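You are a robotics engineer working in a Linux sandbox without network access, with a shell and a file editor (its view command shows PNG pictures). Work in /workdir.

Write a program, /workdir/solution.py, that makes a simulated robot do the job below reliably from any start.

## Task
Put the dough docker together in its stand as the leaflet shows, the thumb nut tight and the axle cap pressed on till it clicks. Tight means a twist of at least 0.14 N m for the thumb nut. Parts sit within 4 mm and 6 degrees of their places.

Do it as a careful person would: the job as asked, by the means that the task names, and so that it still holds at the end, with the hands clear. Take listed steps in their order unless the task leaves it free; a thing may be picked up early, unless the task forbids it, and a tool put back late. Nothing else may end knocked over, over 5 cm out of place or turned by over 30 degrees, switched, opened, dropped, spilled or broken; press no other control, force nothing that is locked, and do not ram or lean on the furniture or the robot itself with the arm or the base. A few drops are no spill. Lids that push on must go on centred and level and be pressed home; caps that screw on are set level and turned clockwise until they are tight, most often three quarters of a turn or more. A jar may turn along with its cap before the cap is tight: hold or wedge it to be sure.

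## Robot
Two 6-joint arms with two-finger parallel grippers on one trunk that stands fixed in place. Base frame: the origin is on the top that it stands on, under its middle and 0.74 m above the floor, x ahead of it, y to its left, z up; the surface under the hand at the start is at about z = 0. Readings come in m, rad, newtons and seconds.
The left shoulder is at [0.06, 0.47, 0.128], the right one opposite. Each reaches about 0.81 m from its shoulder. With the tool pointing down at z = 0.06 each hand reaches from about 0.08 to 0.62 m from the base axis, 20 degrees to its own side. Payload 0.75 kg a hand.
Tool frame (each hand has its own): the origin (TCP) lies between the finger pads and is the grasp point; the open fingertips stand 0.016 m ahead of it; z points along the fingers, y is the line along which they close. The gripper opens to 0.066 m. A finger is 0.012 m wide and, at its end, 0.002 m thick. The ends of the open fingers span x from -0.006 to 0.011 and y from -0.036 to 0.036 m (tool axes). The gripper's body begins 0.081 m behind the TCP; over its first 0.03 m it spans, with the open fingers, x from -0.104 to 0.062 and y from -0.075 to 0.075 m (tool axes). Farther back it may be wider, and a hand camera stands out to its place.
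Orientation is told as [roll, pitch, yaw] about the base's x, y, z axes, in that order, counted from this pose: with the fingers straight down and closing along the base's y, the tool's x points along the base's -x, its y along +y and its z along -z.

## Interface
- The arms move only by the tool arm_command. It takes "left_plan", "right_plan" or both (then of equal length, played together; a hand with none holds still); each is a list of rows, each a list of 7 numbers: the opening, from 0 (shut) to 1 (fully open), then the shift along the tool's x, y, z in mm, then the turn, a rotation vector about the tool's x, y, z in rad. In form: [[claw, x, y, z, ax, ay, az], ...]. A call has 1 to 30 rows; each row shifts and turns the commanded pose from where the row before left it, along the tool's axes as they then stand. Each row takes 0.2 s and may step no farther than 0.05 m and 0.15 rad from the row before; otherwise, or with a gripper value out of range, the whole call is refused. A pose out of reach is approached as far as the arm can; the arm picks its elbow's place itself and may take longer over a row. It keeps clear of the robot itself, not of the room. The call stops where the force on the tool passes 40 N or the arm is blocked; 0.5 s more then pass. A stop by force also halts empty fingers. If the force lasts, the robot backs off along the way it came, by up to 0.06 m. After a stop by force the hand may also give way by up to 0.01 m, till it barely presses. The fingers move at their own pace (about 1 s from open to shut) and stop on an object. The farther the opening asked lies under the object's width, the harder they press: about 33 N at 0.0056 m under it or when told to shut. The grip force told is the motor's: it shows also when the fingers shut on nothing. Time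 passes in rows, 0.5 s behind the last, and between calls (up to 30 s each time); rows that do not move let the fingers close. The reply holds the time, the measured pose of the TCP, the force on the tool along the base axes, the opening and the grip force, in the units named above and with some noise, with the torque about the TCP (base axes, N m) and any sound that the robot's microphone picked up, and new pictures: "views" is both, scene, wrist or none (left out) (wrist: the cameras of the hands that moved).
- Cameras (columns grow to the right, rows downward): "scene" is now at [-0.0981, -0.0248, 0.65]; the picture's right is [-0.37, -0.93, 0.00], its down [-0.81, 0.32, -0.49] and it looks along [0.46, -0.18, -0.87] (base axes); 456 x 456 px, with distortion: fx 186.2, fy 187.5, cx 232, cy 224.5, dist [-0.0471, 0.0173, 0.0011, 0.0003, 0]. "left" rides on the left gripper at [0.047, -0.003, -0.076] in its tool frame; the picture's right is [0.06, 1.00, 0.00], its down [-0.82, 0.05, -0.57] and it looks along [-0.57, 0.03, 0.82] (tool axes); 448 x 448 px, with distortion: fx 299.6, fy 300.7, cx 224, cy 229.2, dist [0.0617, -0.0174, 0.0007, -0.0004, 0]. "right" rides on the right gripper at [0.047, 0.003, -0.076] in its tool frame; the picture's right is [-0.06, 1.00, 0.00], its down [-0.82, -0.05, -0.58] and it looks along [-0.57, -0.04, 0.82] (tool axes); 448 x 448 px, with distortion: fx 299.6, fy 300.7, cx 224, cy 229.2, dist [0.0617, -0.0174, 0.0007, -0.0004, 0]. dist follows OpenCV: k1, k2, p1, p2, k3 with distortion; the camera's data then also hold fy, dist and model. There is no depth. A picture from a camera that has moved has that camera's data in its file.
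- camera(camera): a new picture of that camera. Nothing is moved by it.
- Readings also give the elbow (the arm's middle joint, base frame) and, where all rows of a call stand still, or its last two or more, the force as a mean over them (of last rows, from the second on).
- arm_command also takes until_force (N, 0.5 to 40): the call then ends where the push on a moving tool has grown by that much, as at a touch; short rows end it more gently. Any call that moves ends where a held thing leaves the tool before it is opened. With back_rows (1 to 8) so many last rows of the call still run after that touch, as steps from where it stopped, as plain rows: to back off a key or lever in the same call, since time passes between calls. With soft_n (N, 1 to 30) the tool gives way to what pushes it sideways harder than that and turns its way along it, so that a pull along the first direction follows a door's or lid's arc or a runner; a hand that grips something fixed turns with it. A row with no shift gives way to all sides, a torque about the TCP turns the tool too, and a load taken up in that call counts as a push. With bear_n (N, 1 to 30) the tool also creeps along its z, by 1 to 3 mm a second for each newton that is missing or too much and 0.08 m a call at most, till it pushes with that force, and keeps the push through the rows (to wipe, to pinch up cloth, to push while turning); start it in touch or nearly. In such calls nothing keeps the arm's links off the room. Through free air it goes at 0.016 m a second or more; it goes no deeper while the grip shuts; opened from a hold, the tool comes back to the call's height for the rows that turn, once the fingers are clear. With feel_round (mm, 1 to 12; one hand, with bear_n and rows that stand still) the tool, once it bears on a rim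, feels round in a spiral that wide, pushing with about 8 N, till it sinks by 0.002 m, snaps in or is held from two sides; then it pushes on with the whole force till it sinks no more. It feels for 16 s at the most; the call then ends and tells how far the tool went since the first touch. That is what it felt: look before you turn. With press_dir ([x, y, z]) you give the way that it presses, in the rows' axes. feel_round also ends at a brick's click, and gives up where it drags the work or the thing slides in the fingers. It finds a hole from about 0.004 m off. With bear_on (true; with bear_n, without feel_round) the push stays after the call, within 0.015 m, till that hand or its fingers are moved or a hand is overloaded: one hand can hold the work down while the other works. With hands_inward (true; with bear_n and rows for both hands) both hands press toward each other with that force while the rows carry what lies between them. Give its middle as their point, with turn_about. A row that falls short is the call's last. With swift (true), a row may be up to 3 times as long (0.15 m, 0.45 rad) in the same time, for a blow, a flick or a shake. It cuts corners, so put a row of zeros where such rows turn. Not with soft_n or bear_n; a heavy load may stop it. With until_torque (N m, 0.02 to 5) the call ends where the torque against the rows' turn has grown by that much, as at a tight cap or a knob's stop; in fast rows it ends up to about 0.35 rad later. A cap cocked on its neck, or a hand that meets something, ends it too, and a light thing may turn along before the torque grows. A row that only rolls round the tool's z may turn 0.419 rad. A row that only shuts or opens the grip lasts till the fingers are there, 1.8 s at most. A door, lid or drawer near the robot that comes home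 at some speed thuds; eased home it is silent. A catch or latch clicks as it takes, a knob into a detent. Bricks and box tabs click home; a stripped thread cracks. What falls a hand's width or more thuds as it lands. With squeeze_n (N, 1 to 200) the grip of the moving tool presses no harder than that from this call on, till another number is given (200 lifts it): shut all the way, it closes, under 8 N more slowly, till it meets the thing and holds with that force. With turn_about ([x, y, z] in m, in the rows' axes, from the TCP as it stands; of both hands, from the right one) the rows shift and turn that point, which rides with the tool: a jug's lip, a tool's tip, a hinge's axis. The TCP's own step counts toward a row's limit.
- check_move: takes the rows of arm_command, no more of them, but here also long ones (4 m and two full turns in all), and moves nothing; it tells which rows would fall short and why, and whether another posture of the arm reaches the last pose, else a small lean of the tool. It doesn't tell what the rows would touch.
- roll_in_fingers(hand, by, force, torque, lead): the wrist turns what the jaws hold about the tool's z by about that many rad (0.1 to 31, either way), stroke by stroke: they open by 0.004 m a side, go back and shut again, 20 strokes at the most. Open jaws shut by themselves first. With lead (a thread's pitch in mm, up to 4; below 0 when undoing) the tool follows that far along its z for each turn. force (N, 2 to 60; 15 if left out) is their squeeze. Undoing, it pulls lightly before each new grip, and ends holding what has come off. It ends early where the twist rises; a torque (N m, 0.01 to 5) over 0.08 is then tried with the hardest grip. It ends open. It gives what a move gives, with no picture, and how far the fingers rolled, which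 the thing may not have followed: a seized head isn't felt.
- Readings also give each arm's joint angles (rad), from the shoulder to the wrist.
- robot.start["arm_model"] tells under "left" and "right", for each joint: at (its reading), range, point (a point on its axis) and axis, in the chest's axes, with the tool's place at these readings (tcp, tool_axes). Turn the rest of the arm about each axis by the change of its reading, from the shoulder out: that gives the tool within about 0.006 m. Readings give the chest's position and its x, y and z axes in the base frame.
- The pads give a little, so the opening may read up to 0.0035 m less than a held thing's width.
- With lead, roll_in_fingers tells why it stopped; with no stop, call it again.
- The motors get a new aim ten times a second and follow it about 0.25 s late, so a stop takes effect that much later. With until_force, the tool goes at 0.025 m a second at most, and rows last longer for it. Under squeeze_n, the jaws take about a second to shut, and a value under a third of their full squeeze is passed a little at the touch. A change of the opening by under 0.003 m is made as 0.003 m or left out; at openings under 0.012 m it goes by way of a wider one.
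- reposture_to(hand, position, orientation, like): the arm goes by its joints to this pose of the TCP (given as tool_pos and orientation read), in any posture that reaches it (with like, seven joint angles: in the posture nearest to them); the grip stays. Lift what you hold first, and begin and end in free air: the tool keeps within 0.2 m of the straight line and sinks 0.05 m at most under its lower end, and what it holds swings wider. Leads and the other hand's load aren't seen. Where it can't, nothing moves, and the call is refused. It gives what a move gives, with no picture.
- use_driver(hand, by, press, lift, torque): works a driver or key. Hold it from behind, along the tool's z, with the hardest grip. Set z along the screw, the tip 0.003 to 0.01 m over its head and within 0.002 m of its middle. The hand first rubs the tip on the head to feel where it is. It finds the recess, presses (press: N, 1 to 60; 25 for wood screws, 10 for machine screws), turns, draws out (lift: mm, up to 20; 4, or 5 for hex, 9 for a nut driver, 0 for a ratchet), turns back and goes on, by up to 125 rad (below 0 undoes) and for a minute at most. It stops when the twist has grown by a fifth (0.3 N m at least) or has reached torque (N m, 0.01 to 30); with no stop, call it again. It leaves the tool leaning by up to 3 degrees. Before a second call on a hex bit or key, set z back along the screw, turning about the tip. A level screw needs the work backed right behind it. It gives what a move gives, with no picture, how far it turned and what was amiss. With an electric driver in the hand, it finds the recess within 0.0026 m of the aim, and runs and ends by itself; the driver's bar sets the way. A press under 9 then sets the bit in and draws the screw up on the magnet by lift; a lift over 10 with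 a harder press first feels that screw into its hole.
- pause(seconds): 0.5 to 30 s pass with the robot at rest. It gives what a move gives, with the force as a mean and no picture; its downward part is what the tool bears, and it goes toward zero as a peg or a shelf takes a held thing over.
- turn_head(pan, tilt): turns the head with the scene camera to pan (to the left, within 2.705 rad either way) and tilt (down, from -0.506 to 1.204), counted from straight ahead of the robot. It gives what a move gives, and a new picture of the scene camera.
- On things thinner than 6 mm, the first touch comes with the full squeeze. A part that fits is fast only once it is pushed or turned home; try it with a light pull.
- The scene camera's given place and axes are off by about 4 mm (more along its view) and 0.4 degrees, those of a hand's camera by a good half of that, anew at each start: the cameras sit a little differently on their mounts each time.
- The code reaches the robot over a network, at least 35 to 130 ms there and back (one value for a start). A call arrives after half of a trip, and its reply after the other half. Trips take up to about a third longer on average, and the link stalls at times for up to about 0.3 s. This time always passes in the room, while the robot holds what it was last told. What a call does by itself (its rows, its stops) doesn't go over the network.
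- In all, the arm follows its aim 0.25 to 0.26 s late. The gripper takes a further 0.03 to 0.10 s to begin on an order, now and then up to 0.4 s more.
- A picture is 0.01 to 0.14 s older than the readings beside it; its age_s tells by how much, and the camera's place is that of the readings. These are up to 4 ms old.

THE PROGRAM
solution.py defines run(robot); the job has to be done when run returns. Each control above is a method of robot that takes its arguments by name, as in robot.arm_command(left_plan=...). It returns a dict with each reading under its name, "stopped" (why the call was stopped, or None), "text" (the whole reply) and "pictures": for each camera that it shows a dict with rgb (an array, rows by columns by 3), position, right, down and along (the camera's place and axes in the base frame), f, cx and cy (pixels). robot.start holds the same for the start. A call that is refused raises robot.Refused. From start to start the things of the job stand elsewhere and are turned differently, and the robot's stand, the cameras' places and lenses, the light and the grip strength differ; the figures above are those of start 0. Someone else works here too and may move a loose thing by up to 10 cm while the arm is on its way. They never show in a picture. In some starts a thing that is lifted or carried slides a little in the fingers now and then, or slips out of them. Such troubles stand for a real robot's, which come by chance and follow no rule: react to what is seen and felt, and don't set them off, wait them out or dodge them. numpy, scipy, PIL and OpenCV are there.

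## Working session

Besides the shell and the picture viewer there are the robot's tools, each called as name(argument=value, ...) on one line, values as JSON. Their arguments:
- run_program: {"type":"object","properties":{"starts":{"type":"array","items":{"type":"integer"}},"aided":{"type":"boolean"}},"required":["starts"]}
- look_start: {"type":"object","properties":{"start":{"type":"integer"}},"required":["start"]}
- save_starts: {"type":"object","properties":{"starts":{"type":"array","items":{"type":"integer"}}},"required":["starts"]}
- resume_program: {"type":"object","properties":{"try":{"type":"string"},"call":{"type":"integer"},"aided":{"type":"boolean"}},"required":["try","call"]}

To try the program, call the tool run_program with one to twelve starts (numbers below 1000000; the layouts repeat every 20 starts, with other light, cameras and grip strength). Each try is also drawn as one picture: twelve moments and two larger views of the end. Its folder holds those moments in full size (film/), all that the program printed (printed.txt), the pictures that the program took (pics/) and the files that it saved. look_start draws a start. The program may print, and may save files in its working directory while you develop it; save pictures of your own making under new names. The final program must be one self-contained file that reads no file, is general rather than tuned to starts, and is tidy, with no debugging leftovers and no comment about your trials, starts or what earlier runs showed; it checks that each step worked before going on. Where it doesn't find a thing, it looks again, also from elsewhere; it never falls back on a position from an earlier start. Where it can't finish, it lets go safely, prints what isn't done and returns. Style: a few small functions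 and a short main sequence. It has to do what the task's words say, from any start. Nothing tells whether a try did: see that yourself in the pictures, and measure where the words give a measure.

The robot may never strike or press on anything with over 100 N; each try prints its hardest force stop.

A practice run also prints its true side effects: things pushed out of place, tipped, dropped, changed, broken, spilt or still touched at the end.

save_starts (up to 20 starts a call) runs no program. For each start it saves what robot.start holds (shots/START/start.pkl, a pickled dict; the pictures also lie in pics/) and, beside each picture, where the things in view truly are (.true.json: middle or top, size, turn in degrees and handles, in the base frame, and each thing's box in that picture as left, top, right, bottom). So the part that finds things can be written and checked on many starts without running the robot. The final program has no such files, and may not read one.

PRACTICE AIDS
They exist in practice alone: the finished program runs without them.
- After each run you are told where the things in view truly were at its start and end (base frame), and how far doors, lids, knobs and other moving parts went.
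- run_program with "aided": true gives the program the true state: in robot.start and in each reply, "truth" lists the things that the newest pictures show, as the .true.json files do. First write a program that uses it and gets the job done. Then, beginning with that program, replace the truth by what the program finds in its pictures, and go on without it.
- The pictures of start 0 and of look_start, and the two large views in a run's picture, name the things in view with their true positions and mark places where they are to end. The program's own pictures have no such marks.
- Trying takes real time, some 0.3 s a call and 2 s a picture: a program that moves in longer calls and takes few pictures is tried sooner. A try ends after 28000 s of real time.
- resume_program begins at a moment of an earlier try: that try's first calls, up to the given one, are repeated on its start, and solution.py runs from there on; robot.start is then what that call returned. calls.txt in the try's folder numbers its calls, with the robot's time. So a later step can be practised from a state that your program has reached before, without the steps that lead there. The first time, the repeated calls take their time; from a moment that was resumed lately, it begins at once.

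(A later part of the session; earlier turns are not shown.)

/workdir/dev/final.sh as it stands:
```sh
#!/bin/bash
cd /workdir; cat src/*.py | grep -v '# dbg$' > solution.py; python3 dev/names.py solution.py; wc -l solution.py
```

run_program(starts=[46,50,43,49,52,40,54,56], aided=true)

```text
start 46: the program ran to its end; ended at 707 s after 367 calls; force stops 0; side effects: none; picture: runs/025_start46/film.png
truly, at the start (base frame, m): docker frame middle [0.319, -0.054, 0.024], turned -90.0 degrees; end disc middle [0.26, -0.25, 0.025], turned -90.0 degrees; pin wheel middle [0.145, 0.212, 0.026], turned -90.0 degrees; spacer middle [0.135, -0.255, 0.025], turned -90.0 degrees; pin wheel middle [0.145, 0.122, 0.026], turned -90.0 degrees; spacer middle [0.135, -0.318, 0.025], turned -90.0 degrees; pin wheel middle [0.235, 0.212, 0.026], turned -90.0 degrees; spacer middle [0.195, -0.255, 0.025], turned -90.0 degrees; pin wheel middle [0.235, 0.122, 0.026], turned -90.0 degrees; spacer middle [0.195, -0.318, 0.025], turned -90.0 degrees; pin wheel middle [0.315, 0.167, 0.026], turned -90.0 degrees; end disc middle [0.26, -0.322, 0.025], turned -90.0 degrees; thumb nut middle [0.335, -0.184, 0.019], turned -32.0 degrees; axle cap middle [0.445, -0.267, 0.01], turned -164.0 degrees; docker stand middle [0.17, -0.08, 0.064], turned -90.0 degrees
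truly, at the end (base frame, m): docker frame middle [0.178, -0.084, 0.081], turned -98.0 degrees; end disc middle [0.26, -0.25, 0.025], turned -90.0 degrees; pin wheel middle [0.228, -0.01, 0.037], turned -80.0 degrees; spacer middle [0.135, -0.255, 0.025], turned -90.0 degrees; pin wheel middle [0.145, 0.122, 0.026], turned -90.0 degrees; spacer middle [0.218, -0.008, 0.042], turned -141.0 degrees; pin wheel middle [0.184, 0.002, 0.057], turned -114.0 degrees; spacer middle [0.195, -0.255, 0.025], turned -90.0 degrees; pin wheel middle [0.235, 0.122, 0.026], turned -90.0 degrees; spacer middle [0.195, -0.318, 0.025], turned -90.0 degrees; pin wheel middle [0.315, 0.167, 0.026], turned -90.0 degrees; end disc middle [0.241, -0.014, 0.031], turned -114.0 degrees; thumb nut middle [0.335, -0.184, 0.019], turned -32.0 degrees; axle cap middle [0.445, -0.267, 0.01], turned -164.0 degrees; docker stand middle [0.17, -0.08, 0.064], turned -90.0 degrees; docker drying board middle [0.255, -0.05, 0.014], turned -90.0 degrees
o be seen
  tip [-9.6 -1.9 -0.1] 0.38
  tip [ 2.2 -4.1  0. ] 0.32
stand [172.5 -80.9  24.2] [ 0.   0.  -0.2] [172.4 -80.7  24.3] [ 0.   0.  -0.2] share 0.71 2
  tip [-15.9   2.6   2. ] 0.35
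Trouble: the axle is not to be seen
  tip [-9.9 -2.3 -2.9] 0.4
  tip [ 1.8 -5.3 -3. ] 0.39
stand [172.4 -80.7  24.3] [ 0.   0.  -0.2] [172.4 -80.4  24.3] [ 0.   0.  -0.3] share 0.72 2
  tip [-15.9   1.8   0.9] 0.32
Trouble: the axle is not to be seen
NOT DONE (<function add_part at 0x7fb8b1eb8ea0>, 'wheel')
================================================================================================================================================================================================================================================================================================================================================================================================================================================================================================================================================================================================================================================================================================================================================================================================================================================================================================================================================================================================================================================================================================================================================================================================================================================================================================================================================================================================================================================================================================================================================================================================================================================================================================================================================================================================================================================================================================================================================================================================================================================================================

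start 50: the program ran to its end; ended at 2067 s after 1022 calls; force stops 0; side effects: dk cap is still touched; picture: runs/025_start50/film.png
truly, at the start (base frame, m): docker frame middle [0.319, -0.054, 0.024], turned -90.0 degrees; end disc middle [0.26, -0.25, 0.025], turned -90.0 degrees; pin wheel middle [0.145, 0.212, 0.026], turned -90.0 degrees; spacer middle [0.135, -0.255, 0.025], turned -90.0 degrees; pin wheel middle [0.145, 0.122, 0.026], turned -90.0 degrees; spacer middle [0.135, -0.318, 0.025], turned -90.0 degrees; pin wheel middle [0.235, 0.212, 0.026], turned -90.0 degrees; spacer middle [0.195, -0.255, 0.025], turned -90.0 degrees; pin wheel middle [0.235, 0.122, 0.026], turned -90.0 degrees; spacer middle [0.195, -0.318, 0.025], turned -90.0 degrees; pin wheel middle [0.315, 0.167, 0.026], turned -90.0 degrees; end disc middle [0.26, -0.322, 0.025], turned -90.0 degrees; thumb nut middle [0.338, -0.266, 0.019], turned -46.0 degrees; axle cap middle [0.44, -0.216, 0.01], turned -21.0 degrees
truly, at the end (base frame, m): docker frame middle [0.169, -0.094, 0.11], turned -90.0 degrees; end disc middle [0.168, -0.006, 0.16], turned -162.0 degrees; pin wheel middle [0.17, -0.006, 0.062], turned -73.0 degrees; spacer middle [0.169, -0.006, 0.116], turned -55.0 degrees; pin wheel middle [0.169, -0.006, 0.105], turned -70.0 degrees; spacer middle [0.17, -0.006, 0.073], turned -165.0 degrees; pin wheel middle [0.17, -0.006, 0.084], turned -106.0 degrees; spacer middle [0.168, -0.006, 0.138], turned -137.0 degrees; pin wheel middle [0.168, -0.006, 0.127], turned -71.0 degrees; spacer middle [0.17, -0.006, 0.095], turned -163.0 degrees; pin wheel middle [0.168, -0.006, 0.149], turned -108.0 degrees; end disc middle [0.17, -0.006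, 0.051], turned -57.0 degrees; thumb nut middle [0.167, -0.005, 0.174], turned -13.0 degrees; axle cap middle [0.257, -0.397, 0.237], turned 1.0 degrees; docker stand middle [0.17, -0.08, 0.064], turned -90.0 degrees; docker drying board middle [0.255, -0.05, 0.014], turned -90.0 degrees
0.6 -1.9] share 0.16 colour 0.00 under 1.00
 locate cap [541. -63.  29.] [529.5 -84.1  29.9] [  2.  120.3  -3.4] share 0.26 colour 1.00 3
 locate cap [ 493. -125.   29.] [ 488.7 -140.5   29.2] [ 101.5   38.1 -104.7] share 0.26 colour 0.46 3
 locate cap [ 486. -168.   29.] [ 511.1 -149.4   20.5] [ 4.8 69.5 -4.8] share 0.34 colour 0.00 2
Trouble: a cap is not to be seen
Trouble in freeing the right hand: there is no room to set the cap down
NOT DONE (<function add_part at 0x7f723b95cea0>, 'cap')
===========================================================================================================================================================================================================================================================================================================================================================================================================================================================================================================================================================================================================================================================================================================================================================================================================================================================================================================================================================================================================================================================================================================================================================================================================================================================================================================================================================================================================================================================================================================================================================================================================================================================================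=====================================================================================================================================================================================================================================================================================================================================================================================================

start 43: the program ran to its end; ended at 3021 s after 1586 calls; force stops 0; side effects: none; picture: runs/025_start43/film.png
truly, at the start (base frame, m): docker frame middle [0.369, -0.104, 0.024], turned -90.0 degrees; end disc middle [0.31, -0.3, 0.025], turned -90.0 degrees; pin wheel middle [0.195, 0.162, 0.026], turned -90.0 degrees; spacer middle [0.185, -0.305, 0.025], turned -90.0 degrees; pin wheel middle [0.195, 0.072, 0.026], turned -90.0 degrees; spacer middle [0.185, -0.368, 0.025], turned -90.0 degrees; pin wheel middle [0.285, 0.162, 0.026], turned -90.0 degrees; spacer middle [0.245, -0.305, 0.025], turned -90.0 degrees; pin wheel middle [0.285, 0.072, 0.026], turned -90.0 degrees; spacer middle [0.245, -0.368, 0.025], turned -90.0 degrees; pin wheel middle [0.365, 0.117, 0.026], turned -90.0 degrees; end disc middle [0.31, -0.372, 0.025], turned -90.0 degrees; thumb nut middle [0.365, -0.287, 0.019], turned -83.0 degrees; axle cap middle [0.516, -0.367, 0.009], turned 98.0 degrees; docker stand middle [0.22, -0.13, 0.064], turned -90.0 degrees; docker drying board middle [0.305, -0.1, 0.014], turned -90.0 degrees
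truly, at the end (base frame, m): docker frame middle [0.219, -0.145, 0.11], turned -90.0 degrees; end disc middle [0.22, -0.055, 0.16], turned -178.0 degrees; pin wheel middle [0.22, -0.056, 0.062], turned -71.0 degrees; pin wheel middle [0.22, -0.056, 0.084], turned -109.0 degrees; pin wheel middle [0.22, -0.056, 0.149], turned -88.0 degrees; pin wheel middle [0.22, -0.056, 0.105], turned -39.0 degrees; pin wheel middle [0.22, -0.056, 0.127], turned -72.0 degrees; thumb nut middle [0.219, -0.056, 0.174], turned -53.0 degrees; axle cap middle [0.219, -0.056, 0.195], turned -24.0 degrees; docker stand middle [0.22, -0.13, 0.064], turned -90.0 degrees; docker drying board middle [0.305, -0.1, 0.014], turned -90.0 degrees
cap right lean 0.80 seen 0.78 colour 1.00 [-0.3 -0.1 -0.6]
  off [-0.7 -0.4  0.2]
  load [-0.6 -0.  -0. ] [ 0.   0.1 -0. ] share 0.54 0.54
  tip [ 0.1 -0.4  2.1] 0.92
  load [0.4 0.4 0.9] [-1.6  2.7  0. ] share 0.57 0.89
  before [-0.5  1.   1.2] inside 8.1
  [1576] heard: snap
   press [-0.  0. -5.] [0.6, 7.8, 9.6] [ 5. -9. -6. 32. -7.  6.]
  tip [-0.5 -0.9  0. ] 0.74
  on axle cap [ 0.2 -0.1  1.6] share 0.80 colour 1.00 under 0.55
mark ring13 1585 t=3016
mark set_upright 1585 t=3016
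ALL DONE
================================================================================================================================================================================================================================================================================================================================================================================================================================================================================================================================================================================================================================================================================================================================================================================================================================================================================================================================================================================================================================================================================================================================================================================================================================================================================================================================================================================================================================================================================================================================================================================================================================================================================================================================================================================================================================================================================================================================================================================================================================================================================

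start 49: the program ran to its end; ended at 2187 s after 1051 calls; force stops 0; side effects: dk cap is still touched; picture: runs/025_start49/film.png
truly, at the start (base frame, m): docker frame middle [0.319, -0.054, 0.024], turned -90.0 degrees; end disc middle [0.26, -0.25, 0.025], turned -90.0 degrees; pin wheel middle [0.145, 0.212, 0.026], turned -90.0 degrees; spacer middle [0.135, -0.255, 0.025], turned -90.0 degrees; pin wheel middle [0.145, 0.122, 0.026], turned -90.0 degrees; spacer middle [0.135, -0.318, 0.025], turned -90.0 degrees; pin wheel middle [0.235, 0.212, 0.026], turned -90.0 degrees; spacer middle [0.195, -0.255, 0.025], turned -90.0 degrees; pin wheel middle [0.235, 0.122, 0.026], turned -90.0 degrees; spacer middle [0.195, -0.318, 0.025], turned -90.0 degrees; pin wheel middle [0.315, 0.167, 0.026], turned -90.0 degrees; end disc middle [0.26, -0.322, 0.025], turned -90.0 degrees; thumb nut middle [0.394, -0.265, 0.019], turned -68.0 degrees; axle cap middle [0.349, -0.395, 0.009], turned 161.0 degrees
truly, at the end (base frame, m): docker frame middle [0.17, -0.094, 0.11], turned -91.0 degrees; end disc middle [0.171, -0.005, 0.16], turned -161.0 degrees; pin wheel middle [0.171, -0.005, 0.062], turned -75.0 degrees; spacer middle [0.171, -0.006, 0.116], turned -53.0 degrees; pin wheel middle [0.171, -0.005, 0.105], turned -108.0 degrees; spacer middle [0.171, -0.005, 0.073], turned -165.0 degrees; pin wheel middle [0.171, -0.005, 0.084], turned -129.0 degrees; spacer middle [0.171, -0.006, 0.138], turned -127.0 degrees; pin wheel middle [0.171, -0.006, 0.127], turned -73.0 degrees; spacer middle [0.171, -0.005, 0.095], turned -161.0 degrees; pin wheel middle [0.171, -0.006, 0.149], turned 179.0 degrees; end disc middle [0.171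, -0.005, 0.051], turned -71.0 degrees; thumb nut middle [0.171, -0.005, 0.174], turned -28.0 degrees; axle cap middle [0.26, -0.402, 0.236], turned -89.0 degrees; docker stand middle [0.17, -0.08, 0.064], turned -90.0 degrees; docker drying board middle [0.255, -0.05, 0.014], turned -90.0 degrees
-0.1  0.3  3.7] share 0.11 colour 0.00 under 1.00
 locate cap [ 480. -187.   29.] [ 489.1 -191.5   31.7] [ 1.1 61.2 -0.7] share 0.38 colour 0.00 2
 locate cap [488. -79.  29.] [486.  -87.5  43.2] [ 3.4 96.9 -3.4] share 0.26 colour 0.23 3
 locate cap [ 478. -123.   29.] [ 487.5 -107.7   21.6] [  0.1 112.6  -0.1] share 0.23 colour 0.46 3
Trouble: a cap is not to be seen
Trouble in freeing the right hand: there is no room to set the cap down
NOT DONE (<function add_part at 0x7f67b8118ea0>, 'cap')
==================================================================================================================================================================================================================================================================================================================================================================================================================================================================================================================================================================================================================================================================================================================================================================================================================================================================================================================================================================================================================================================================================================================================================================================================================================================================================================================================================================================================================================================================================================================================================================================================================================================================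==============================================================================================================================================================================================================================================================================================================================================================================================================

start 52: the program ran to its end; ended at 1391 s after 719 calls; force stops 0; side effects: none; picture: runs/025_start52/film.png
truly, at the start (base frame, m): docker frame middle [0.369, -0.054, 0.024], turned -90.0 degrees; end disc middle [0.31, -0.25, 0.025], turned -90.0 degrees; pin wheel middle [0.195, 0.212, 0.026], turned -90.0 degrees; spacer middle [0.185, -0.255, 0.025], turned -90.0 degrees; pin wheel middle [0.195, 0.122, 0.026], turned -90.0 degrees; spacer middle [0.185, -0.318, 0.025], turned -90.0 degrees; pin wheel middle [0.285, 0.212, 0.026], turned -90.0 degrees; spacer middle [0.245, -0.255, 0.025], turned -90.0 degrees; pin wheel middle [0.285, 0.122, 0.026], turned -90.0 degrees; spacer middle [0.245, -0.318, 0.025], turned -90.0 degrees; pin wheel middle [0.365, 0.167, 0.026], turned -90.0 degrees; end disc middle [0.31, -0.322, 0.025], turned -90.0 degrees; thumb nut middle [0.369, -0.22, 0.019], turned -144.0 degrees; axle cap middle [0.416, -0.327, 0.021], turned 45.0 degrees; docker drying board middle [0.305, -0.05, 0.014], turned -90.0 degrees; docker stand middle [0.22, -0.08, 0.064], turned -90.0 degrees
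truly, at the end (base frame, m): docker frame middle [0.219, -0.095, 0.11], turned -90.0 degrees; end disc middle [0.219, -0.006, 0.16], turned -165.0 degrees; pin wheel middle [0.22, -0.006, 0.062], turned -69.0 degrees; pin wheel middle [0.22, -0.006, 0.105], turned -72.0 degrees; pin wheel middle [0.22, -0.006, 0.084], turned -109.0 degrees; pin wheel middle [0.22, -0.006, 0.127], turned -73.0 degrees; pin wheel middle [0.22, -0.006, 0.149], turned -73.0 degrees; thumb nut middle [0.22, -0.006, 0.174], turned -105.0 degrees; axle cap middle [0.219, -0.006, 0.195], turned 45.0 degrees; docker stand middle [0.22, -0.08, 0.064], turned -90.0 degrees; docker drying board middle [0.305, -0.05, 0.014], turned -90.0 degrees
323
 pick cap right lean 0.01 seen 0.97 colour 1.00 [-0.5  0.  -0.1]
  off [0.4 0.1 0.4]
  load [ 0. -0. -0.] [-0. -0. -0.] share 1.00 1.00
  tip [ 0.3 -1.5  0.2] 0.86
  load [0.1 0.  0. ] [0. 0. 0.] share 0.86 0.86
  before [-0.1 -0.1  1.6] inside 7.5
  [709] heard: snap
   press [-0.  0. -5.] [0.3, -1.0, 10.4] [  1. -11.   1.  -0.  -9.  -6.]
  tip [ 0.  -1.8  0. ] 0.76
  on axle cap [ 0.1 -0.4  1.1] share 0.78 colour 1.00 under 0.56
mark ring13 718 t=1387
mark set_upright 718 t=1387
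ALL DONE
================================================================================================================================================================================================================================================================================================================================================================================================================================================================================================================================================================================================================================================================================================================================================================================================================================================================================================================================================================================================================================================================================================================================================================================================================================================================================================================================================================================================================================================================================================================================================================================================================================================================================================================================================================================================================================================================================================================================================================================================================================================================================

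start 40: the program ran to its end; ended at 1639 s after 771 calls; force stops 2, the hardest at 40 N; side effects: none; picture: runs/025_start40/film.png
truly, at the start (base frame, m): docker frame middle [0.369, -0.104, 0.024], turned -90.0 degrees; end disc middle [0.31, -0.3, 0.025], turned -90.0 degrees; pin wheel middle [0.195, 0.162, 0.026], turned -90.0 degrees; spacer middle [0.185, -0.305, 0.025], turned -90.0 degrees; pin wheel middle [0.195, 0.072, 0.026], turned -90.0 degrees; spacer middle [0.185, -0.368, 0.025], turned -90.0 degrees; pin wheel middle [0.285, 0.162, 0.026], turned -90.0 degrees; spacer middle [0.245, -0.305, 0.025], turned -90.0 degrees; pin wheel middle [0.285, 0.072, 0.026], turned -90.0 degrees; spacer middle [0.245, -0.368, 0.025], turned -90.0 degrees; pin wheel middle [0.365, 0.117, 0.026], turned -90.0 degrees; end disc middle [0.31, -0.372, 0.025], turned -90.0 degrees; thumb nut middle [0.453, -0.254, 0.019], turned 156.0 degrees; axle cap middle [0.453, -0.367, 0.021], turned 170.0 degrees; docker stand middle [0.22, -0.13, 0.064], turned -90.0 degrees; docker drying board middle [0.305, -0.1, 0.014], turned -90.0 degrees
truly, at the end (base frame, m): docker frame middle [0.22, -0.145, 0.11], turned -90.0 degrees; end disc middle [0.22, -0.056, 0.16], turned -163.0 degrees; pin wheel middle [0.221, -0.056, 0.062], turned -75.0 degrees; pin wheel middle [0.22, -0.056, 0.105], turned -108.0 degrees; pin wheel middle [0.22, -0.056, 0.084], turned -105.0 degrees; pin wheel middle [0.22, -0.056, 0.127], turned -36.0 degrees; pin wheel middle [0.22, -0.056, 0.149], turned 180.0 degrees; thumb nut middle [0.22, -0.056, 0.174], turned -9.0 degrees; axle cap middle [0.22, -0.056, 0.195], turned -118.0 degrees; docker stand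 middle [0.22, -0.13, 0.064], turned -90.0 degrees; docker drying board middle [0.305, -0.1, 0.014], turned -90.0 degrees
ick cap right lean 0.01 seen 0.95 colour 1.00 [-0.2 -0.6  0. ]
  off [0.2 0.9 0.4]
  load [ 0.1 -0.   0.1] [-0.1 -0.1 -0. ] share 1.00 1.00
  tip [0.8 0.3 0. ] 0.74
  load [-0.   0.   0.1] [-0.1 -0.   0. ] share 0.73 0.73
  before [-0.5 -0.4  2. ] inside 9.0
  [760] heard: snap
   press [-0. -0. -5.] [-4.2, -9.3, 7.7] [-0. -8. -4.  4.  1. -5.]
  tip [-0.   0.4  0. ] 0.82
  on axle cap [-0.4 -0.5 -0.1] share 0.74 colour 1.00 under 0.56
mark ring13 769 t=1629
mark set_upright 769 t=1629
ALL DONE
===================================================================================================================================================================================================================================================================================================================================================================================================================================================================================================================================================================================================================================================================================================================================================================================================================================================================================================================================================================================================================================================================================================================================================================================================================================================================================================================================================================================================================================================================================================================================================================================================================================================================================================================================================================================================================================================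=============================================================================================================================================================================================================================

start 54: the program ran to its end; ended at 1505 s after 767 calls; force stops 0; side effects: none; picture: runs/025_start54/film.png
truly, at the start (base frame, m): docker frame middle [0.369, -0.104, 0.024], turned -90.0 degrees; end disc middle [0.31, -0.3, 0.025], turned -90.0 degrees; pin wheel middle [0.195, 0.162, 0.026], turned -90.0 degrees; spacer middle [0.185, -0.305, 0.025], turned -90.0 degrees; pin wheel middle [0.195, 0.072, 0.026], turned -90.0 degrees; spacer middle [0.185, -0.368, 0.025], turned -90.0 degrees; pin wheel middle [0.285, 0.162, 0.026], turned -90.0 degrees; spacer middle [0.245, -0.305, 0.025], turned -90.0 degrees; pin wheel middle [0.285, 0.072, 0.026], turned -90.0 degrees; spacer middle [0.245, -0.368, 0.025], turned -90.0 degrees; pin wheel middle [0.365, 0.117, 0.026], turned -90.0 degrees; end disc middle [0.31, -0.372, 0.025], turned -90.0 degrees; thumb nut middle [0.394, -0.234, 0.019], turned 41.0 degrees; axle cap middle [0.325, -0.429, 0.009], turned 3.0 degrees
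truly, at the end (base frame, m): docker frame middle [0.219, -0.145, 0.11], turned -90.0 degrees; end disc middle [0.218, -0.056, 0.16], turned -175.0 degrees; pin wheel middle [0.22, -0.055, 0.062], turned -69.0 degrees; pin wheel middle [0.219, -0.055, 0.105], turned -107.0 degrees; pin wheel middle [0.22, -0.055, 0.084], turned -109.0 degrees; pin wheel middle [0.218, -0.055, 0.127], turned -38.0 degrees; pin wheel middle [0.218, -0.055, 0.149], turned 167.0 degrees; thumb nut middle [0.217, -0.056, 0.174], turned 80.0 degrees; axle cap middle [0.216, -0.055, 0.195], turned -152.0 degrees; docker stand middle [0.22, -0.13, 0.064], turned -90.0 degrees; docker drying board middle [0.305, -0.1, 0.014], turned -90.0 degrees
 cap right lean 0.80 seen 0.79 colour 1.00 [ 0.  -0.1 -0.5]
  off [0.1 0.3 0.2]
  load [-0.3  0.2 -0.5] [-0.9 -1.9  0. ] share 0.74 1.00
  tip [0.4 0.1 2.2] 1.0
  load [ 0.1  0.1 -0.1] [-0.1 -0.1  0. ] share 0.85 0.87
  before [-0.2  0.9  1.7] inside 8.6
  [757] heard: snap
   press [-0. -0. -5.] [1.0, 2.6, 9.0] [  5.  -8.  -4. -25.  -8.  -4.]
  tip [-2.7 -0.9  0. ] 0.77
  on axle cap [-0.2 -0.3  1.6] share 0.72 colour 1.00 under 0.56
mark ring13 765 t=1495
mark set_upright 765 t=1495
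ALL DONE
================================================================================================================================================================================================================================================================================================================================================================================================================================================================================================================================================================================================================================================================================================================================================================================================================================================================================================================================================================================================================================================================================================================================================================================================================================================================================================================================================================================================================================================================================================================================================================================================================================================================================================================================================================================================================================================================================================================================================================================================================================================================================

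start 56: the program ran to its end; ended at 1458 s after 770 calls; force stops 0; side effects: none; picture: runs/025_start56/film.png
truly, at the start (base frame, m): docker frame middle [0.319, -0.054, 0.024], turned -90.0 degrees; end disc middle [0.26, -0.25, 0.025], turned -90.0 degrees; pin wheel middle [0.145, 0.212, 0.026], turned -90.0 degrees; spacer middle [0.135, -0.255, 0.025], turned -90.0 degrees; pin wheel middle [0.145, 0.122, 0.026], turned -90.0 degrees; spacer middle [0.135, -0.318, 0.025], turned -90.0 degrees; pin wheel middle [0.235, 0.212, 0.026], turned -90.0 degrees; spacer middle [0.195, -0.255, 0.025], turned -90.0 degrees; pin wheel middle [0.235, 0.122, 0.026], turned -90.0 degrees; spacer middle [0.195, -0.318, 0.025], turned -90.0 degrees; pin wheel middle [0.315, 0.167, 0.026], turned -90.0 degrees; end disc middle [0.26, -0.322, 0.025], turned -90.0 degrees; thumb nut middle [0.318, -0.2, 0.019], turned -117.0 degrees; axle cap middle [0.346, -0.348, 0.021], turned -132.0 degrees; docker drying board middle [0.255, -0.05, 0.014], turned -90.0 degrees; docker stand middle [0.17, -0.08, 0.064], turned -90.0 degrees
truly, at the end (base frame, m): docker frame middle [0.17, -0.094, 0.11], turned -90.0 degrees; end disc middle [0.17, -0.006, 0.16], turned -164.0 degrees; pin wheel middle [0.171, -0.005, 0.062], turned -71.0 degrees; pin wheel middle [0.171, -0.005, 0.105], turned -73.0 degrees; pin wheel middle [0.17, -0.006, 0.084], turned -106.0 degrees; pin wheel middle [0.17, -0.006, 0.127], turned -73.0 degrees; pin wheel middle [0.17, -0.006, 0.149], turned -73.0 degrees; thumb nut middle [0.17, -0.005, 0.174], turned -84.0 degrees; axle cap middle [0.17, -0.005, 0.195], turned -95.0 degrees; docker stand middle [0.17, -0.079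, 0.064], turned -90.0 degrees; docker drying board middle [0.255, -0.05, 0.014], turned -90.0 degrees
ff [-0.5  0.2  0.1]
  load [0.  0.  0.1] [0. 0. 0.] share 0.95 0.91
  tip [ 0.3 -0.1  0.5] 0.96
  load [-0.  -0.1  0.1] [ 0.  0. -0.] share 0.84 0.84
  before [ 0.1 -0.3  1. ] inside 8.7
   press [-0.  0. -5.] [-2.1, -7.3, 5.8] [  1. -10.  -4.   2.  -3.   2.]
  [760] heard: snap
   press [-0.  0. -8.] [0.3, 4.1, 16.1] [  0. -11.  -3.   4.  -5.   4.]
  tip [0. 0. 0.] 0.88
  on axle cap [ 0.1 -0.3 -0.2] share 0.81 colour 1.00 under 0.53
mark ring13 769 t=1453
mark set_upright 769 t=1453
ALL DONE
======================================================================================================================================================================================================================================================================================================================================================================================================================================================================================================================================================================================================================================================================================================================================================================================================================================================================================================================================================================================================================================================================================================================================================================================================================================================================================================================================================================================================================================================================================================================================================================================================================================================================================================================================================================================================================================================================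==========================================================================================================================================================================================================
```

```bash
cd /workdir; for s in 40 43 46 49 50 52 54 56; do echo "== $s"; grep -nE "Trouble|stopped|heard|mark (frame|ring11|ring12|ring13|find)" runs/025_start$s/printed.txt | cut -c1-150 | head -24; done
```

```text
== 40
5:mark find_parts 63 t=162
8:  [84] stopped: stopped in row 13 (right hand): the force on the tool passed its limit at 40 N (the readings are fro
9:Trouble: stopped in row 13 (right hand): the force on the tool passed its limit at 40 N (the readings are from after the stop) (hand on the other ar
16:  [127] stopped: stopped in row 13 (right hand): the force on the tool passed its limit at 40 N (the readings are fro
17:Trouble: stopped in row 13 (right hand): the force on the tool passed its limit at 40 N (the readings are from after the stop) (hand on the other a
30:mark frame 186 t=432
129:mark ring11 554 t=1101
151:  [702] stopped: stopped in row 9 (right hand): the torque grew by the amount asked; the commanded pose is now the me
160:mark ring12 735 t=1568
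167:  [760] heard: snap
171:mark ring13 769 t=1629
== 43
5:mark find_parts 64 t=162
14:mark frame 106 t=248
49:Trouble: the axle is not to be seen
131:mark ring11 562 t=1078
152:  [690] stopped: stopped in row 8 (right hand): the torque grew by the amount asked; the commanded pose is now the me
174:mark ring12 791 t=1550
194:Trouble: the cap cannot be turned upright
217:Trouble: the cap cannot be turned upright
240:Trouble: the cap cannot be turned upright
263:Trouble: the cap cannot be turned upright
277:Trouble: the fingers have missed the cap
291:  [1576] heard: snap
295:mark ring13 1585 t=3016
== 46
5:mark find_parts 63 t=164
14:mark frame 100 t=231
51:  [236] stopped: stopped in row 12 (left hand): the held thing left the tool; the commanded pose is now the measured 
52:Trouble: stopped in row 12 (left hand): the held thing left the tool
57:Trouble: the axle is not to be seen
62:Trouble: the axle is not to be seen
67:Trouble: the axle is not to be seen
72:Trouble: the axle is not to be seen
77:Trouble: the axle is not to be seen
82:Trouble: the axle is not to be seen
== 49
5:mark find_parts 64 t=164
14:mark frame 101 t=233
62:  [281] stopped: stopped in row 6 (left hand): the held thing left the tool; the commanded pose is now the measured o
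63:Trouble: stopped in row 6 (left hand): the held thing left the tool
120:mark ring11 502 t=958
122:Trouble: the nut is not where it was
146:  [655] stopped: stopped in row 7 (right hand): the torque grew by the amount asked; the commanded pose is now the me
159:mark ring12 713 t=1445
162:Trouble: there is no room to set the cap down
163:Trouble in freeing the right hand: there is no room to set the cap down
171:Trouble: a cap is not to be seen
172:Trouble in freeing the right hand: there is no room to set the cap down
178:Trouble: a cap is not to be seen
179:Trouble in freeing the right hand: there is no room to set the cap down
185:Trouble: a cap is not to be seen
186:Trouble in freeing the right hand: there is no room to set the cap down
192:Trouble: a cap is not to be seen
193:Trouble in freeing the right hand: there is no room to set the cap down
200:Trouble: a cap is not to be seen
201:Trouble in freeing the right hand: there is no room to set the cap down
207:Trouble: a cap is not to be seen
208:Trouble in freeing the right hand: there is no room to set the cap down
== 50
5:mark find_parts 64 t=164
14:mark frame 101 t=232
116:mark ring11 476 t=885
137:  [596] stopped: stopped in row 6 (right hand): the torque grew by the amount asked; the commanded pose is now the me
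169:mark ring12 714 t=1378
172:Trouble: there is no room to set the cap down
173:Trouble in freeing the right hand: there is no room to set the cap down
179:Trouble: a cap is not to be seen
180:Trouble in freeing the right hand: there is no room to set the cap down
184:Trouble: a cap is not to be seen
185:Trouble in freeing the right hand: there is no room to set the cap down
190:Trouble: a cap is not to be seen
191:Trouble in freeing the right hand: there is no room to set the cap down
196:Trouble: a cap is not to be seen
197:Trouble in freeing the right hand: there is no room to set the cap down
203:Trouble: a cap is not to be seen
204:Trouble in freeing the right hand: there is no room to set the cap down
210:Trouble: a cap is not to be seen
211:Trouble in freeing the right hand: there is no room to set the cap down
== 52
5:mark find_parts 64 t=164
14:mark frame 101 t=232
113:mark ring11 466 t=862
134:  [606] stopped: stopped in row 7 (right hand): the torque grew by the amount asked; the commanded pose is now the me
153:mark ring12 683 t=1323
160:  [709] heard: snap
164:mark ring13 718 t=1387
== 54
7:mark find_parts 83 t=211
16:mark frame 125 t=295
121:mark ring11 516 t=984
142:  [654] stopped: stopped in row 6 (right hand): the torque grew by the amount asked; the commanded pose is now the me
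159:mark ring12 731 t=1434
166:  [757] heard: snap
170:mark ring13 765 t=1495
== 56
5:mark find_parts 63 t=165
14:mark frame 100 t=233
113:mark ring11 467 t=875
137:  [618] stopped: stopped in row 8 (right hand): the torque grew by the amount asked; the commanded pose is now the me
169:mark ring12 733 t=1388
177:  [760] heard: snap
181:mark ring13 769 t=1453
```

View /workdir/runs/025_start46/film.png

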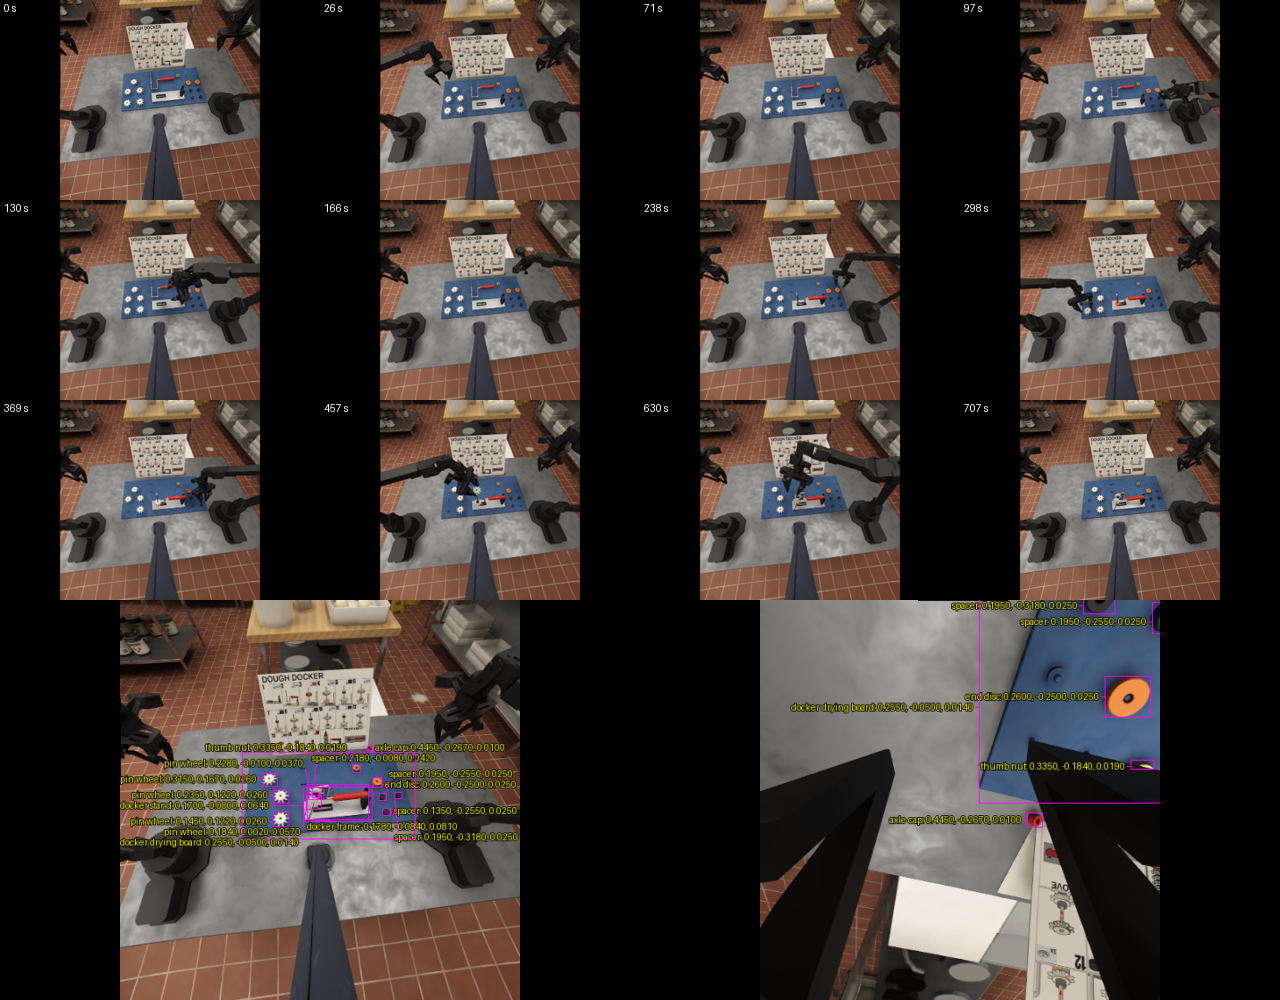

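```bash
cd /workdir; sed -n 1,56p runs/025_start46/printed.txt | cut -c1-170; sed -n 228,240p runs/025_start46/calls.txt | cut -c1-200; cat dev/data.py
```

```text
survey 0.12 12 18
mark survey 47 t=131
 locate nut [ 339. -189.   26.] [ 338.4 -187.3   25.2] [0. 0. 0.] share 0.62 colour 1.00 3
 locate cap [ 437. -273.   29.] [ 452.3 -275.4    1.1] [ 96.5 106.1 -12.3] share 0.80 colour 1.00 3
mark find_parts 63 t=164
grip right [ -10.5 -106.8   79.8] [-84.7  57.3 -43.6] frame [241.   32.9  24.1] [-0.  90.  -0.1] [241.   32.   24.8] [ 0.1 89.9 -0.2] share 0.72 red 1.00
stand [172.6 -81.3  23.5] [ 0.   0.  -0.2] [172.5 -81.   23.7] [ 0.   0.  -0.3] share 0.85 2
stand [172.5 -81.   23.7] [ 0.   0.  -0.3] [172.5 -80.4  23.9] [ 0.   0.  -0.2] share 0.65 2
 frame [-0.8  1.2 -0.7] [ 0.4 -0.5  0.5] share 0.69
at [ 0.4 -0.5  1.2] [-0.2 -0.2  0. ]
stand [172.5 -80.4  23.9] [ 0.   0.  -0.2] [172.6 -80.9  23.8] [ 0.   0.  -0.3] share 0.76 2
 frame [ 0.7 -0.6  1.3] [-0.2 -0.5  0.1] share 0.81
seated [ 0.7 -0.6  1.3] [-0.2 -0.5  0.1]
mark frame 100 t=231
 pick disc right lean 0.48 seen 1.00 colour 1.00 [-0.7 -0.3 -0.1]
  off [-0.6  0.1  0.4]
  load [-0.4 -0.  -0.2] [-0.1  0.1  0. ] share 0.82 0.83
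  tip [-0.  -2.2  1.7] 0.68
  load [ 0.1  0.  -0.3] [0.  0.3 0. ] share 0.92 0.93
  before [-0.6  0.3  0.8] inside 6.5
  tip [-2.9 -1.3 -0.2] 0.63
  on axle disc [ 0.2 -0.2  0.4] share 0.75 colour 0.88 under 0.00
mark ring1 133 t=285
 pick wheel left lean 0.48 seen 0.80 colour 1.00 [0.  0.3 0. ]
  off [1.1 1.  0.2]
  load [-0.6  0.1 -0. ] [ 0.  -0.1 -0. ] share 0.59 0.68
  tip [-3.7  1.   1.9] 0.61
  load [ 0.1 -0.  -0.4] [-0.1 -0.4 -0. ] share 0.69 0.67
  before [-0.3  0.6  2.8] inside 3.4
  tip [-4.5  0.8  1.1] 0.65
  load [-0.   0.  -0.1] [-0.1 -0.3 -0. ] share 0.70 0.68
  before [-0.1  0.1 -0.4] inside 6.4
  tip [-1.5  0.7  1.9] 0.68
  on axle wheel [ 0.2  0.2 -0.4] share 0.70 colour 0.88 under 0.00
mark ring2 177 t=360
 pick spacer right lean 0.48 seen 0.79 colour 0.93 [-0.6 -0.   0.1]
  off [ 0.4 -0.5  0.8]
  load [-0.1 -0.2  0. ] [-0. -0. -0.] share 0.92 0.94
  tip [-1.1 -1.8  1. ] 0.82
  load [0.2 0.1 0.1] [ 0.2 -0.1  0. ] share 0.81 0.81
  before [0.2 0.  2.5] inside 9.1
  tip [-1.2 -0.9  0.9] 0.76
  on axle spacer [ 0.3 -0.5  0.7] share 0.49 colour 0.97 under 0.88
mark ring3 210 t=417
 pick wheel left lean 0.48 seen 0.80 colour 1.00 [-0.5  0.2  0.1]
  off [-0.1  0.3  0. ]
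  load [ 0.3 -0.1  0.1] [-0.  -0.1 -0. ] share 0.46 0.60
  tip [-1.9  1.7  1.1] 0.51
  load [-0.5 -0.6  0.2] [-0.  -0.2  0. ] share 0.63 0.73
  before [-0.  -0.   2.1] inside 10.4
  [236] stopped: stopped in row 12 (left hand): the held thing left the tool; the commanded pose is now the measured 
Trouble: stopped in row 12 (left hand): the held thing left the tool
  tip [-10.8  -0.1   2. ] 0.4
  tip [ 1.3 -3.7  1. ] 0.35
stand [172.6 -80.9  23.8] [ 0.   0.  -0.3] [172.5 -80.2  23.9] [ 0.   0.  -0.2] share 0.65 2
  tip [-15.4  -0.1   3.1] 0.34
228 452.0 s arm_command
229 452.8 s arm_command
230 455.0 s arm_command
231 456.5 s arm_command
232 458.1 s arm_command
233 459.5 s arm_command
234 460.9 s arm_command
235 462.6 s arm_command
236 466.1 s arm_command
237 467.7 s arm_command
238 470.5 s arm_command
239 471.5 s arm_command
240 476.3 s arm_command
import sys; sys.path.insert(0,'/workdir/dev')
from S import *
import S, pickle, glob
np.set_printoptions(precision=4, suppress=True, linewidth=200)
def load(run):
    log,extra=pickle.load(open(f'/workdir/runs/{run}/log.pkl','rb')); return log,extra
class Fake:
    def __init__(s,log): s.start=log[0][2]
def truth(log,upto=None):
    T={}
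    for n,k,r in log[:upto]:
        for t in r.get('truth',[]): T[(t['name'],)+(tuple(t['centre'][:2]) if t['name'] in('spacer','end disc','pin wheel') else ())]=t
    return list(T.values())
def show(v,k=1,gamma=.7):
    im=((np.clip(v.image,0,255)/255)**gamma*255).astype(np.uint8)
    return cv2.resize(im,None,fx=k,fy=k,interpolation=cv2.INTER_CUBIC)
def sheet(ims,path,cols=None):
    cols=cols or max(1,min(len(ims),1900//ims[0].shape[1])); ims=[cv2.resize(np.ascontiguousarray(i),ims[0].shape[1::-1]) for i in ims]
    ims=ims+[ims[0]*0]*(-len(ims)%cols)
    cv2.imwrite(path,np.vstack([np.hstack(ims[i:i+cols]) for i in range(0,len(ims),cols)])[...,::-1])
def overlay(v,items,size=380,margin=12,centre=None,half=None,label='',gamma=.7,raw=None,dots=True):
    """items: (shape,pose) pairs; crops round them"""
    P=[]
    for shape,pose in items:
        p,t,tint=visible_outline(v,shape,pose)
        if len(p):
            uv=v.project(pose@p); off,pw=v.edges(uv,v.normals(pose@p,t@pose.R.T),tint,1.5); P.append(np.c_[uv,(np.abs(off)<.8)&(pw>2.4)])
    P=np.vstack(P) if P else np.zeros((0,3))
    if centre is None:
        centre=(P[:,:2].min(0)+P[:,:2].max(0))/2 if len(P) else np.array([224,224.])
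    if half is None: half=np.ptp(P[:,:2],axis=0).max()/2+margin if len(P) else 224
    k=size/2/half; A=np.array([[-k,0,size/2+k*centre[0]],[0,-k,size/2+k*centre[1]]])
    if not v.arm: A=np.array([[k,0,size/2-k*centre[0]],[0,k,size/2-k*centre[1]]])
    im=cv2.warpAffine(((np.clip(v.raw if hasattr(v,'raw') else v.image,0,255)/255)**gamma*255).astype(np.uint8),A,(size,size),flags=cv2.INTER_CUBIC)
    if dots:
        for u,w,g in P: cv2.circle(im,tuple(int(round(x*8)) for x in A@[u,w,1]),9,(0,255,0) if g else (255,0,255),-1,cv2.LINE_AA,3)
    cv2.putText(im,str(label),(3,12),0,.42,(255,255,0))
    return im
def views_of(log,arms=None,lo=0,hi=None):
    arms=arms or {h:Arm(Fake(log),h) for h in ('left','right')}
    for i,(n,k,r) in list(enumerate(log))[lo:hi]:
        for h,a in arms.items():
            if h+'_tool_pos' in r: a.read(r)
            if i and h in r.get('pictures',{}):
                v=View(r['pictures'][h],a); v.raw=r['pictures'][h]['rgb']; v.i=i; yield v
def calibrated(run):
    log,_=load(run); cal,marks,kinds,board=pickle.load(open('/workdir/tmp/cal2.pkl','rb'))[run]
    arms={h:Arm(Fake(log),h) for h in ('left','right')}
    for h,a in arms.items(): a.error,a.mount=cal[h]
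    return log,list(views_of(log,arms)),marks,kinds,board
KIND={'end disc':'disc','spacer':'spacer','pin wheel':'wheel'}
def true_views(run):
    """views with cameras calibrated against the true ring places"""
    log,V,marks,kinds,board=calibrated(run)
    T=[(KIND[t['name']],np.r_[t['centre'][:2],t['foot_top_z'][1]]) for t in truth(log) if t['name'] in KIND]
    obs=[]
    for v in V:
        for k,m in zip(kinds[:11],marks[:11]):
            if norm(m-v.camera.p)<.4 and v.shows(m[None])[0]:
                p,s,c=fit([v],ring(k),Pose(m),[.005]*3+[0]*3,(3,2,1.5))
                P=min((t[1] for t in T),key=lambda t:norm(t-m))
                if s>.6 and c>30 and norm(P-m)<.015: obs.append((v,P,v.project(p.p)))
    for a in {v.arm for v in V}:
        O=[o for o in obs if o[0].arm is a]; W=[v for v in V if v.arm is a]
        def res(x):
            cam={v:a.pose(v.q,x*ERROR_SIZE)@a.mount for v in W}
            return np.r_[x,np.concatenate([v.project(P,cam[v])-uv for v,P,uv in O])/.3]
        a.error=least_squares(res,a.error/ERROR_SIZE,loss='soft_l1',f_scale=3).x*ERROR_SIZE
    return log,list(views_of(log,{v.arm.name:v.arm for v in V}))
def fit_dims(items,make,d,free,reaches=(4,3,2,1.5,1.5)):
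    """items: (view,pose); make(d)->shape ; d dict"""
    d=dict(d)
    for reach in reaches:
        J=[];E=[];W=[]
        for v,pose in items:
            eye=pose.inverse()@v.camera.p; rows=make(d)(eye)
            if not len(rows): continue
            ok=v.shows(pose@rows[:,:3])&(norm(rows[:,:3]-eye)<.33)
            if not ok.any(): continue
            P=pose@rows[ok,:3]; uv=v.project(P); n=v.normals(P,rows[ok,3:6]@pose.R.T); off,pw=v.edges(uv,n,rows[ok,6:],reach)
            cols=[]
            for k in free:
                r2=make({**d,k:d[k]+1e-6})(eye)
                cols.append(((v.project(pose@r2[ok,:3])-uv)*n).sum(1)*1e3 if len(r2)==len(rows) else off*0)
            J.append(np.array(cols).T);E.append(off);W.append(np.clip((pw-1.5)/6,0,1))
        J,E,W=np.vstack(J),np.concatenate(E),np.concatenate(W); st=np.zeros(len(free))
        for sc in reach/np.array([1,2,3,3]):
            w=W/(1+((E-J@st)/sc)**2)**2; st=np.linalg.solve(J.T@(J*w[:,None])+np.eye(len(free))*.5,J.T@(w*E))
        for k,s in zip(free,st): d[k]+=s/1000
    print({k:round(float(d[k])*1000,2) for k in free},'good',((np.abs(E-J@st)<.8)&(W>.15)).mean().round(2))
    return d
exec(open('/workdir/dev/log.py').read())
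def bench_at(run,mark):
    log,(marks,_)=load(run); n,st=marks[mark]; return log,unpack(Fake(log),st),n
def run_views(run,mark,lo=0,hi=None):
    log,b,n=bench_at(run,mark); return log,b,list(views_of(log,{'left':b.left,'right':b.right},lo,hi))
```

```bash
cd /workdir; sed -n 1,32p runs/025_start40/printed.txt | cut -c1-200; sed -n 80,88p runs/025_start40/calls.txt | cut -c1-200
```

```text
survey 0.11 13 18
mark survey 47 t=129
 locate nut [ 461. -249.   26.] [ 460.4 -249.5   25.9] [0. 0. 0.] share 0.72 colour 1.00 3
 locate cap [ 457. -361.   29.] [ 460.7 -362.8   29.9] [0. 0. 0.] share 0.88 colour 1.00 3
mark find_parts 63 t=162
grip right [-10.6 -88.6  79.8] [-79.6  70.1 -57.5] frame [293.1 -12.3  24.2] [-0.3 89.9  0.3] [292.7 -12.8  24.6] [-0.2 89.9  0.1] share 0.85 red 1.00
stand [ 226.5 -128.2   23.5] [0.  0.  0.4] [ 226.6 -128.4   23.7] [0.  0.  0.5] share 0.99 3
  [84] stopped: stopped in row 13 (right hand): the force on the tool passed its limit at 40 N (the readings are fro
Trouble: stopped in row 13 (right hand): the force on the tool passed its limit at 40 N (the readings are from after the stop) (hand on the other arm)
stand [ 226.6 -128.4   23.7] [0.  0.  0.5] [ 226.4 -128.3   23.7] [0.  0.  0.5] share 0.98 2
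 frame [ 0.3 -0.9  0.9] [-0.   0.4 -0.7] share 0.21
 frame [-0.1  1.4  1.5] [ 1.8 -8.1  0.1] share 0.26
 find frame [296.5 -10.   24. ] [-0.1 90.   0.1] [295.8 -12.   24.2] [-0.1 89.9 -0.1]
grip right [-10.6 -88.6  79.8] [-79.6  70.1 -57.5] frame [295.8 -12.   24.2] [-0.1 89.9 -0.1] [295.6 -12.6  24.8] [ 0.1 89.9 -0.2] share 0.89 red 1.00
stand [ 226.4 -128.3   23.7] [0.  0.  0.5] [ 226.7 -128.5   23.7] [0.  0.  0.4] share 0.92 3
  [127] stopped: stopped in row 13 (right hand): the force on the tool passed its limit at 40 N (the readings are fro
Trouble: stopped in row 13 (right hand): the force on the tool passed its limit at 40 N (the readings are from after the stop) (hand on the other arm)
stand [ 226.7 -128.5   23.7] [0.  0.  0.4] [ 226.7 -128.3   23.5] [0.  0.  0.5] share 0.97 2
 frame [ 0.  -1.8  0.8] [-0.2 -0.7 -0.4] share 0.20
 frame [ 6.2 -3.7 -9. ] [ 7.4 -2.3 -3.2] share 0.25
 find frame [299.4 -11.3  24. ] [ 0.5 90.  -0.5] [299.6 -10.4  24.2] [ 0.5 89.9 -0.5]
grip right [-10.6 -88.6  79.8] [-79.6  70.1 -57.5] frame [299.6 -10.4  24.2] [ 0.5 89.9 -0.5] [299.5 -11.4  24.6] [ 0.6 89.9 -0.7] share 0.89 red 1.00
stand [ 226.7 -128.3   23.5] [0.  0.  0.5] [ 226.5 -128.5   23.3] [0.  0.  0.5] share 0.98 2
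stand [ 226.5 -128.5   23.3] [0.  0.  0.5] [ 226.5 -128.5   23.2] [0.  0.  0.5] share 0.75 2
 frame [ 0.1 -1.8  0.9] [0.5 0.2 0.1] share 0.68
at [0.9 1.  2.7] [ 0.  -0.1  0.1]
stand [ 226.5 -128.5   23.2] [0.  0.  0.5] [ 226.7 -128.5   23.4] [0.  0.  0.5] share 0.72 2
 frame [0.4 1.1 1.6] [ 0.1 -0.4  0. ] share 0.77
seated [0.4 1.1 1.6] [ 0.1 -0.4  0. ]
mark frame 186 t=432
 pick disc right lean 0.48 seen 1.00 colour 0.98 [ 0.3  0.2 -0. ]
  off [0.7 0.5 0.6]
80 193.3 s arm_command
81 194.1 s arm_command
82 199.4 s arm_command
83 200.2 s arm_command
84 203.3 s arm_command
85 205.3 s arm_command
86 208.3 s arm_command
87 211.3 s arm_command
88 212.6 s arm_command
```

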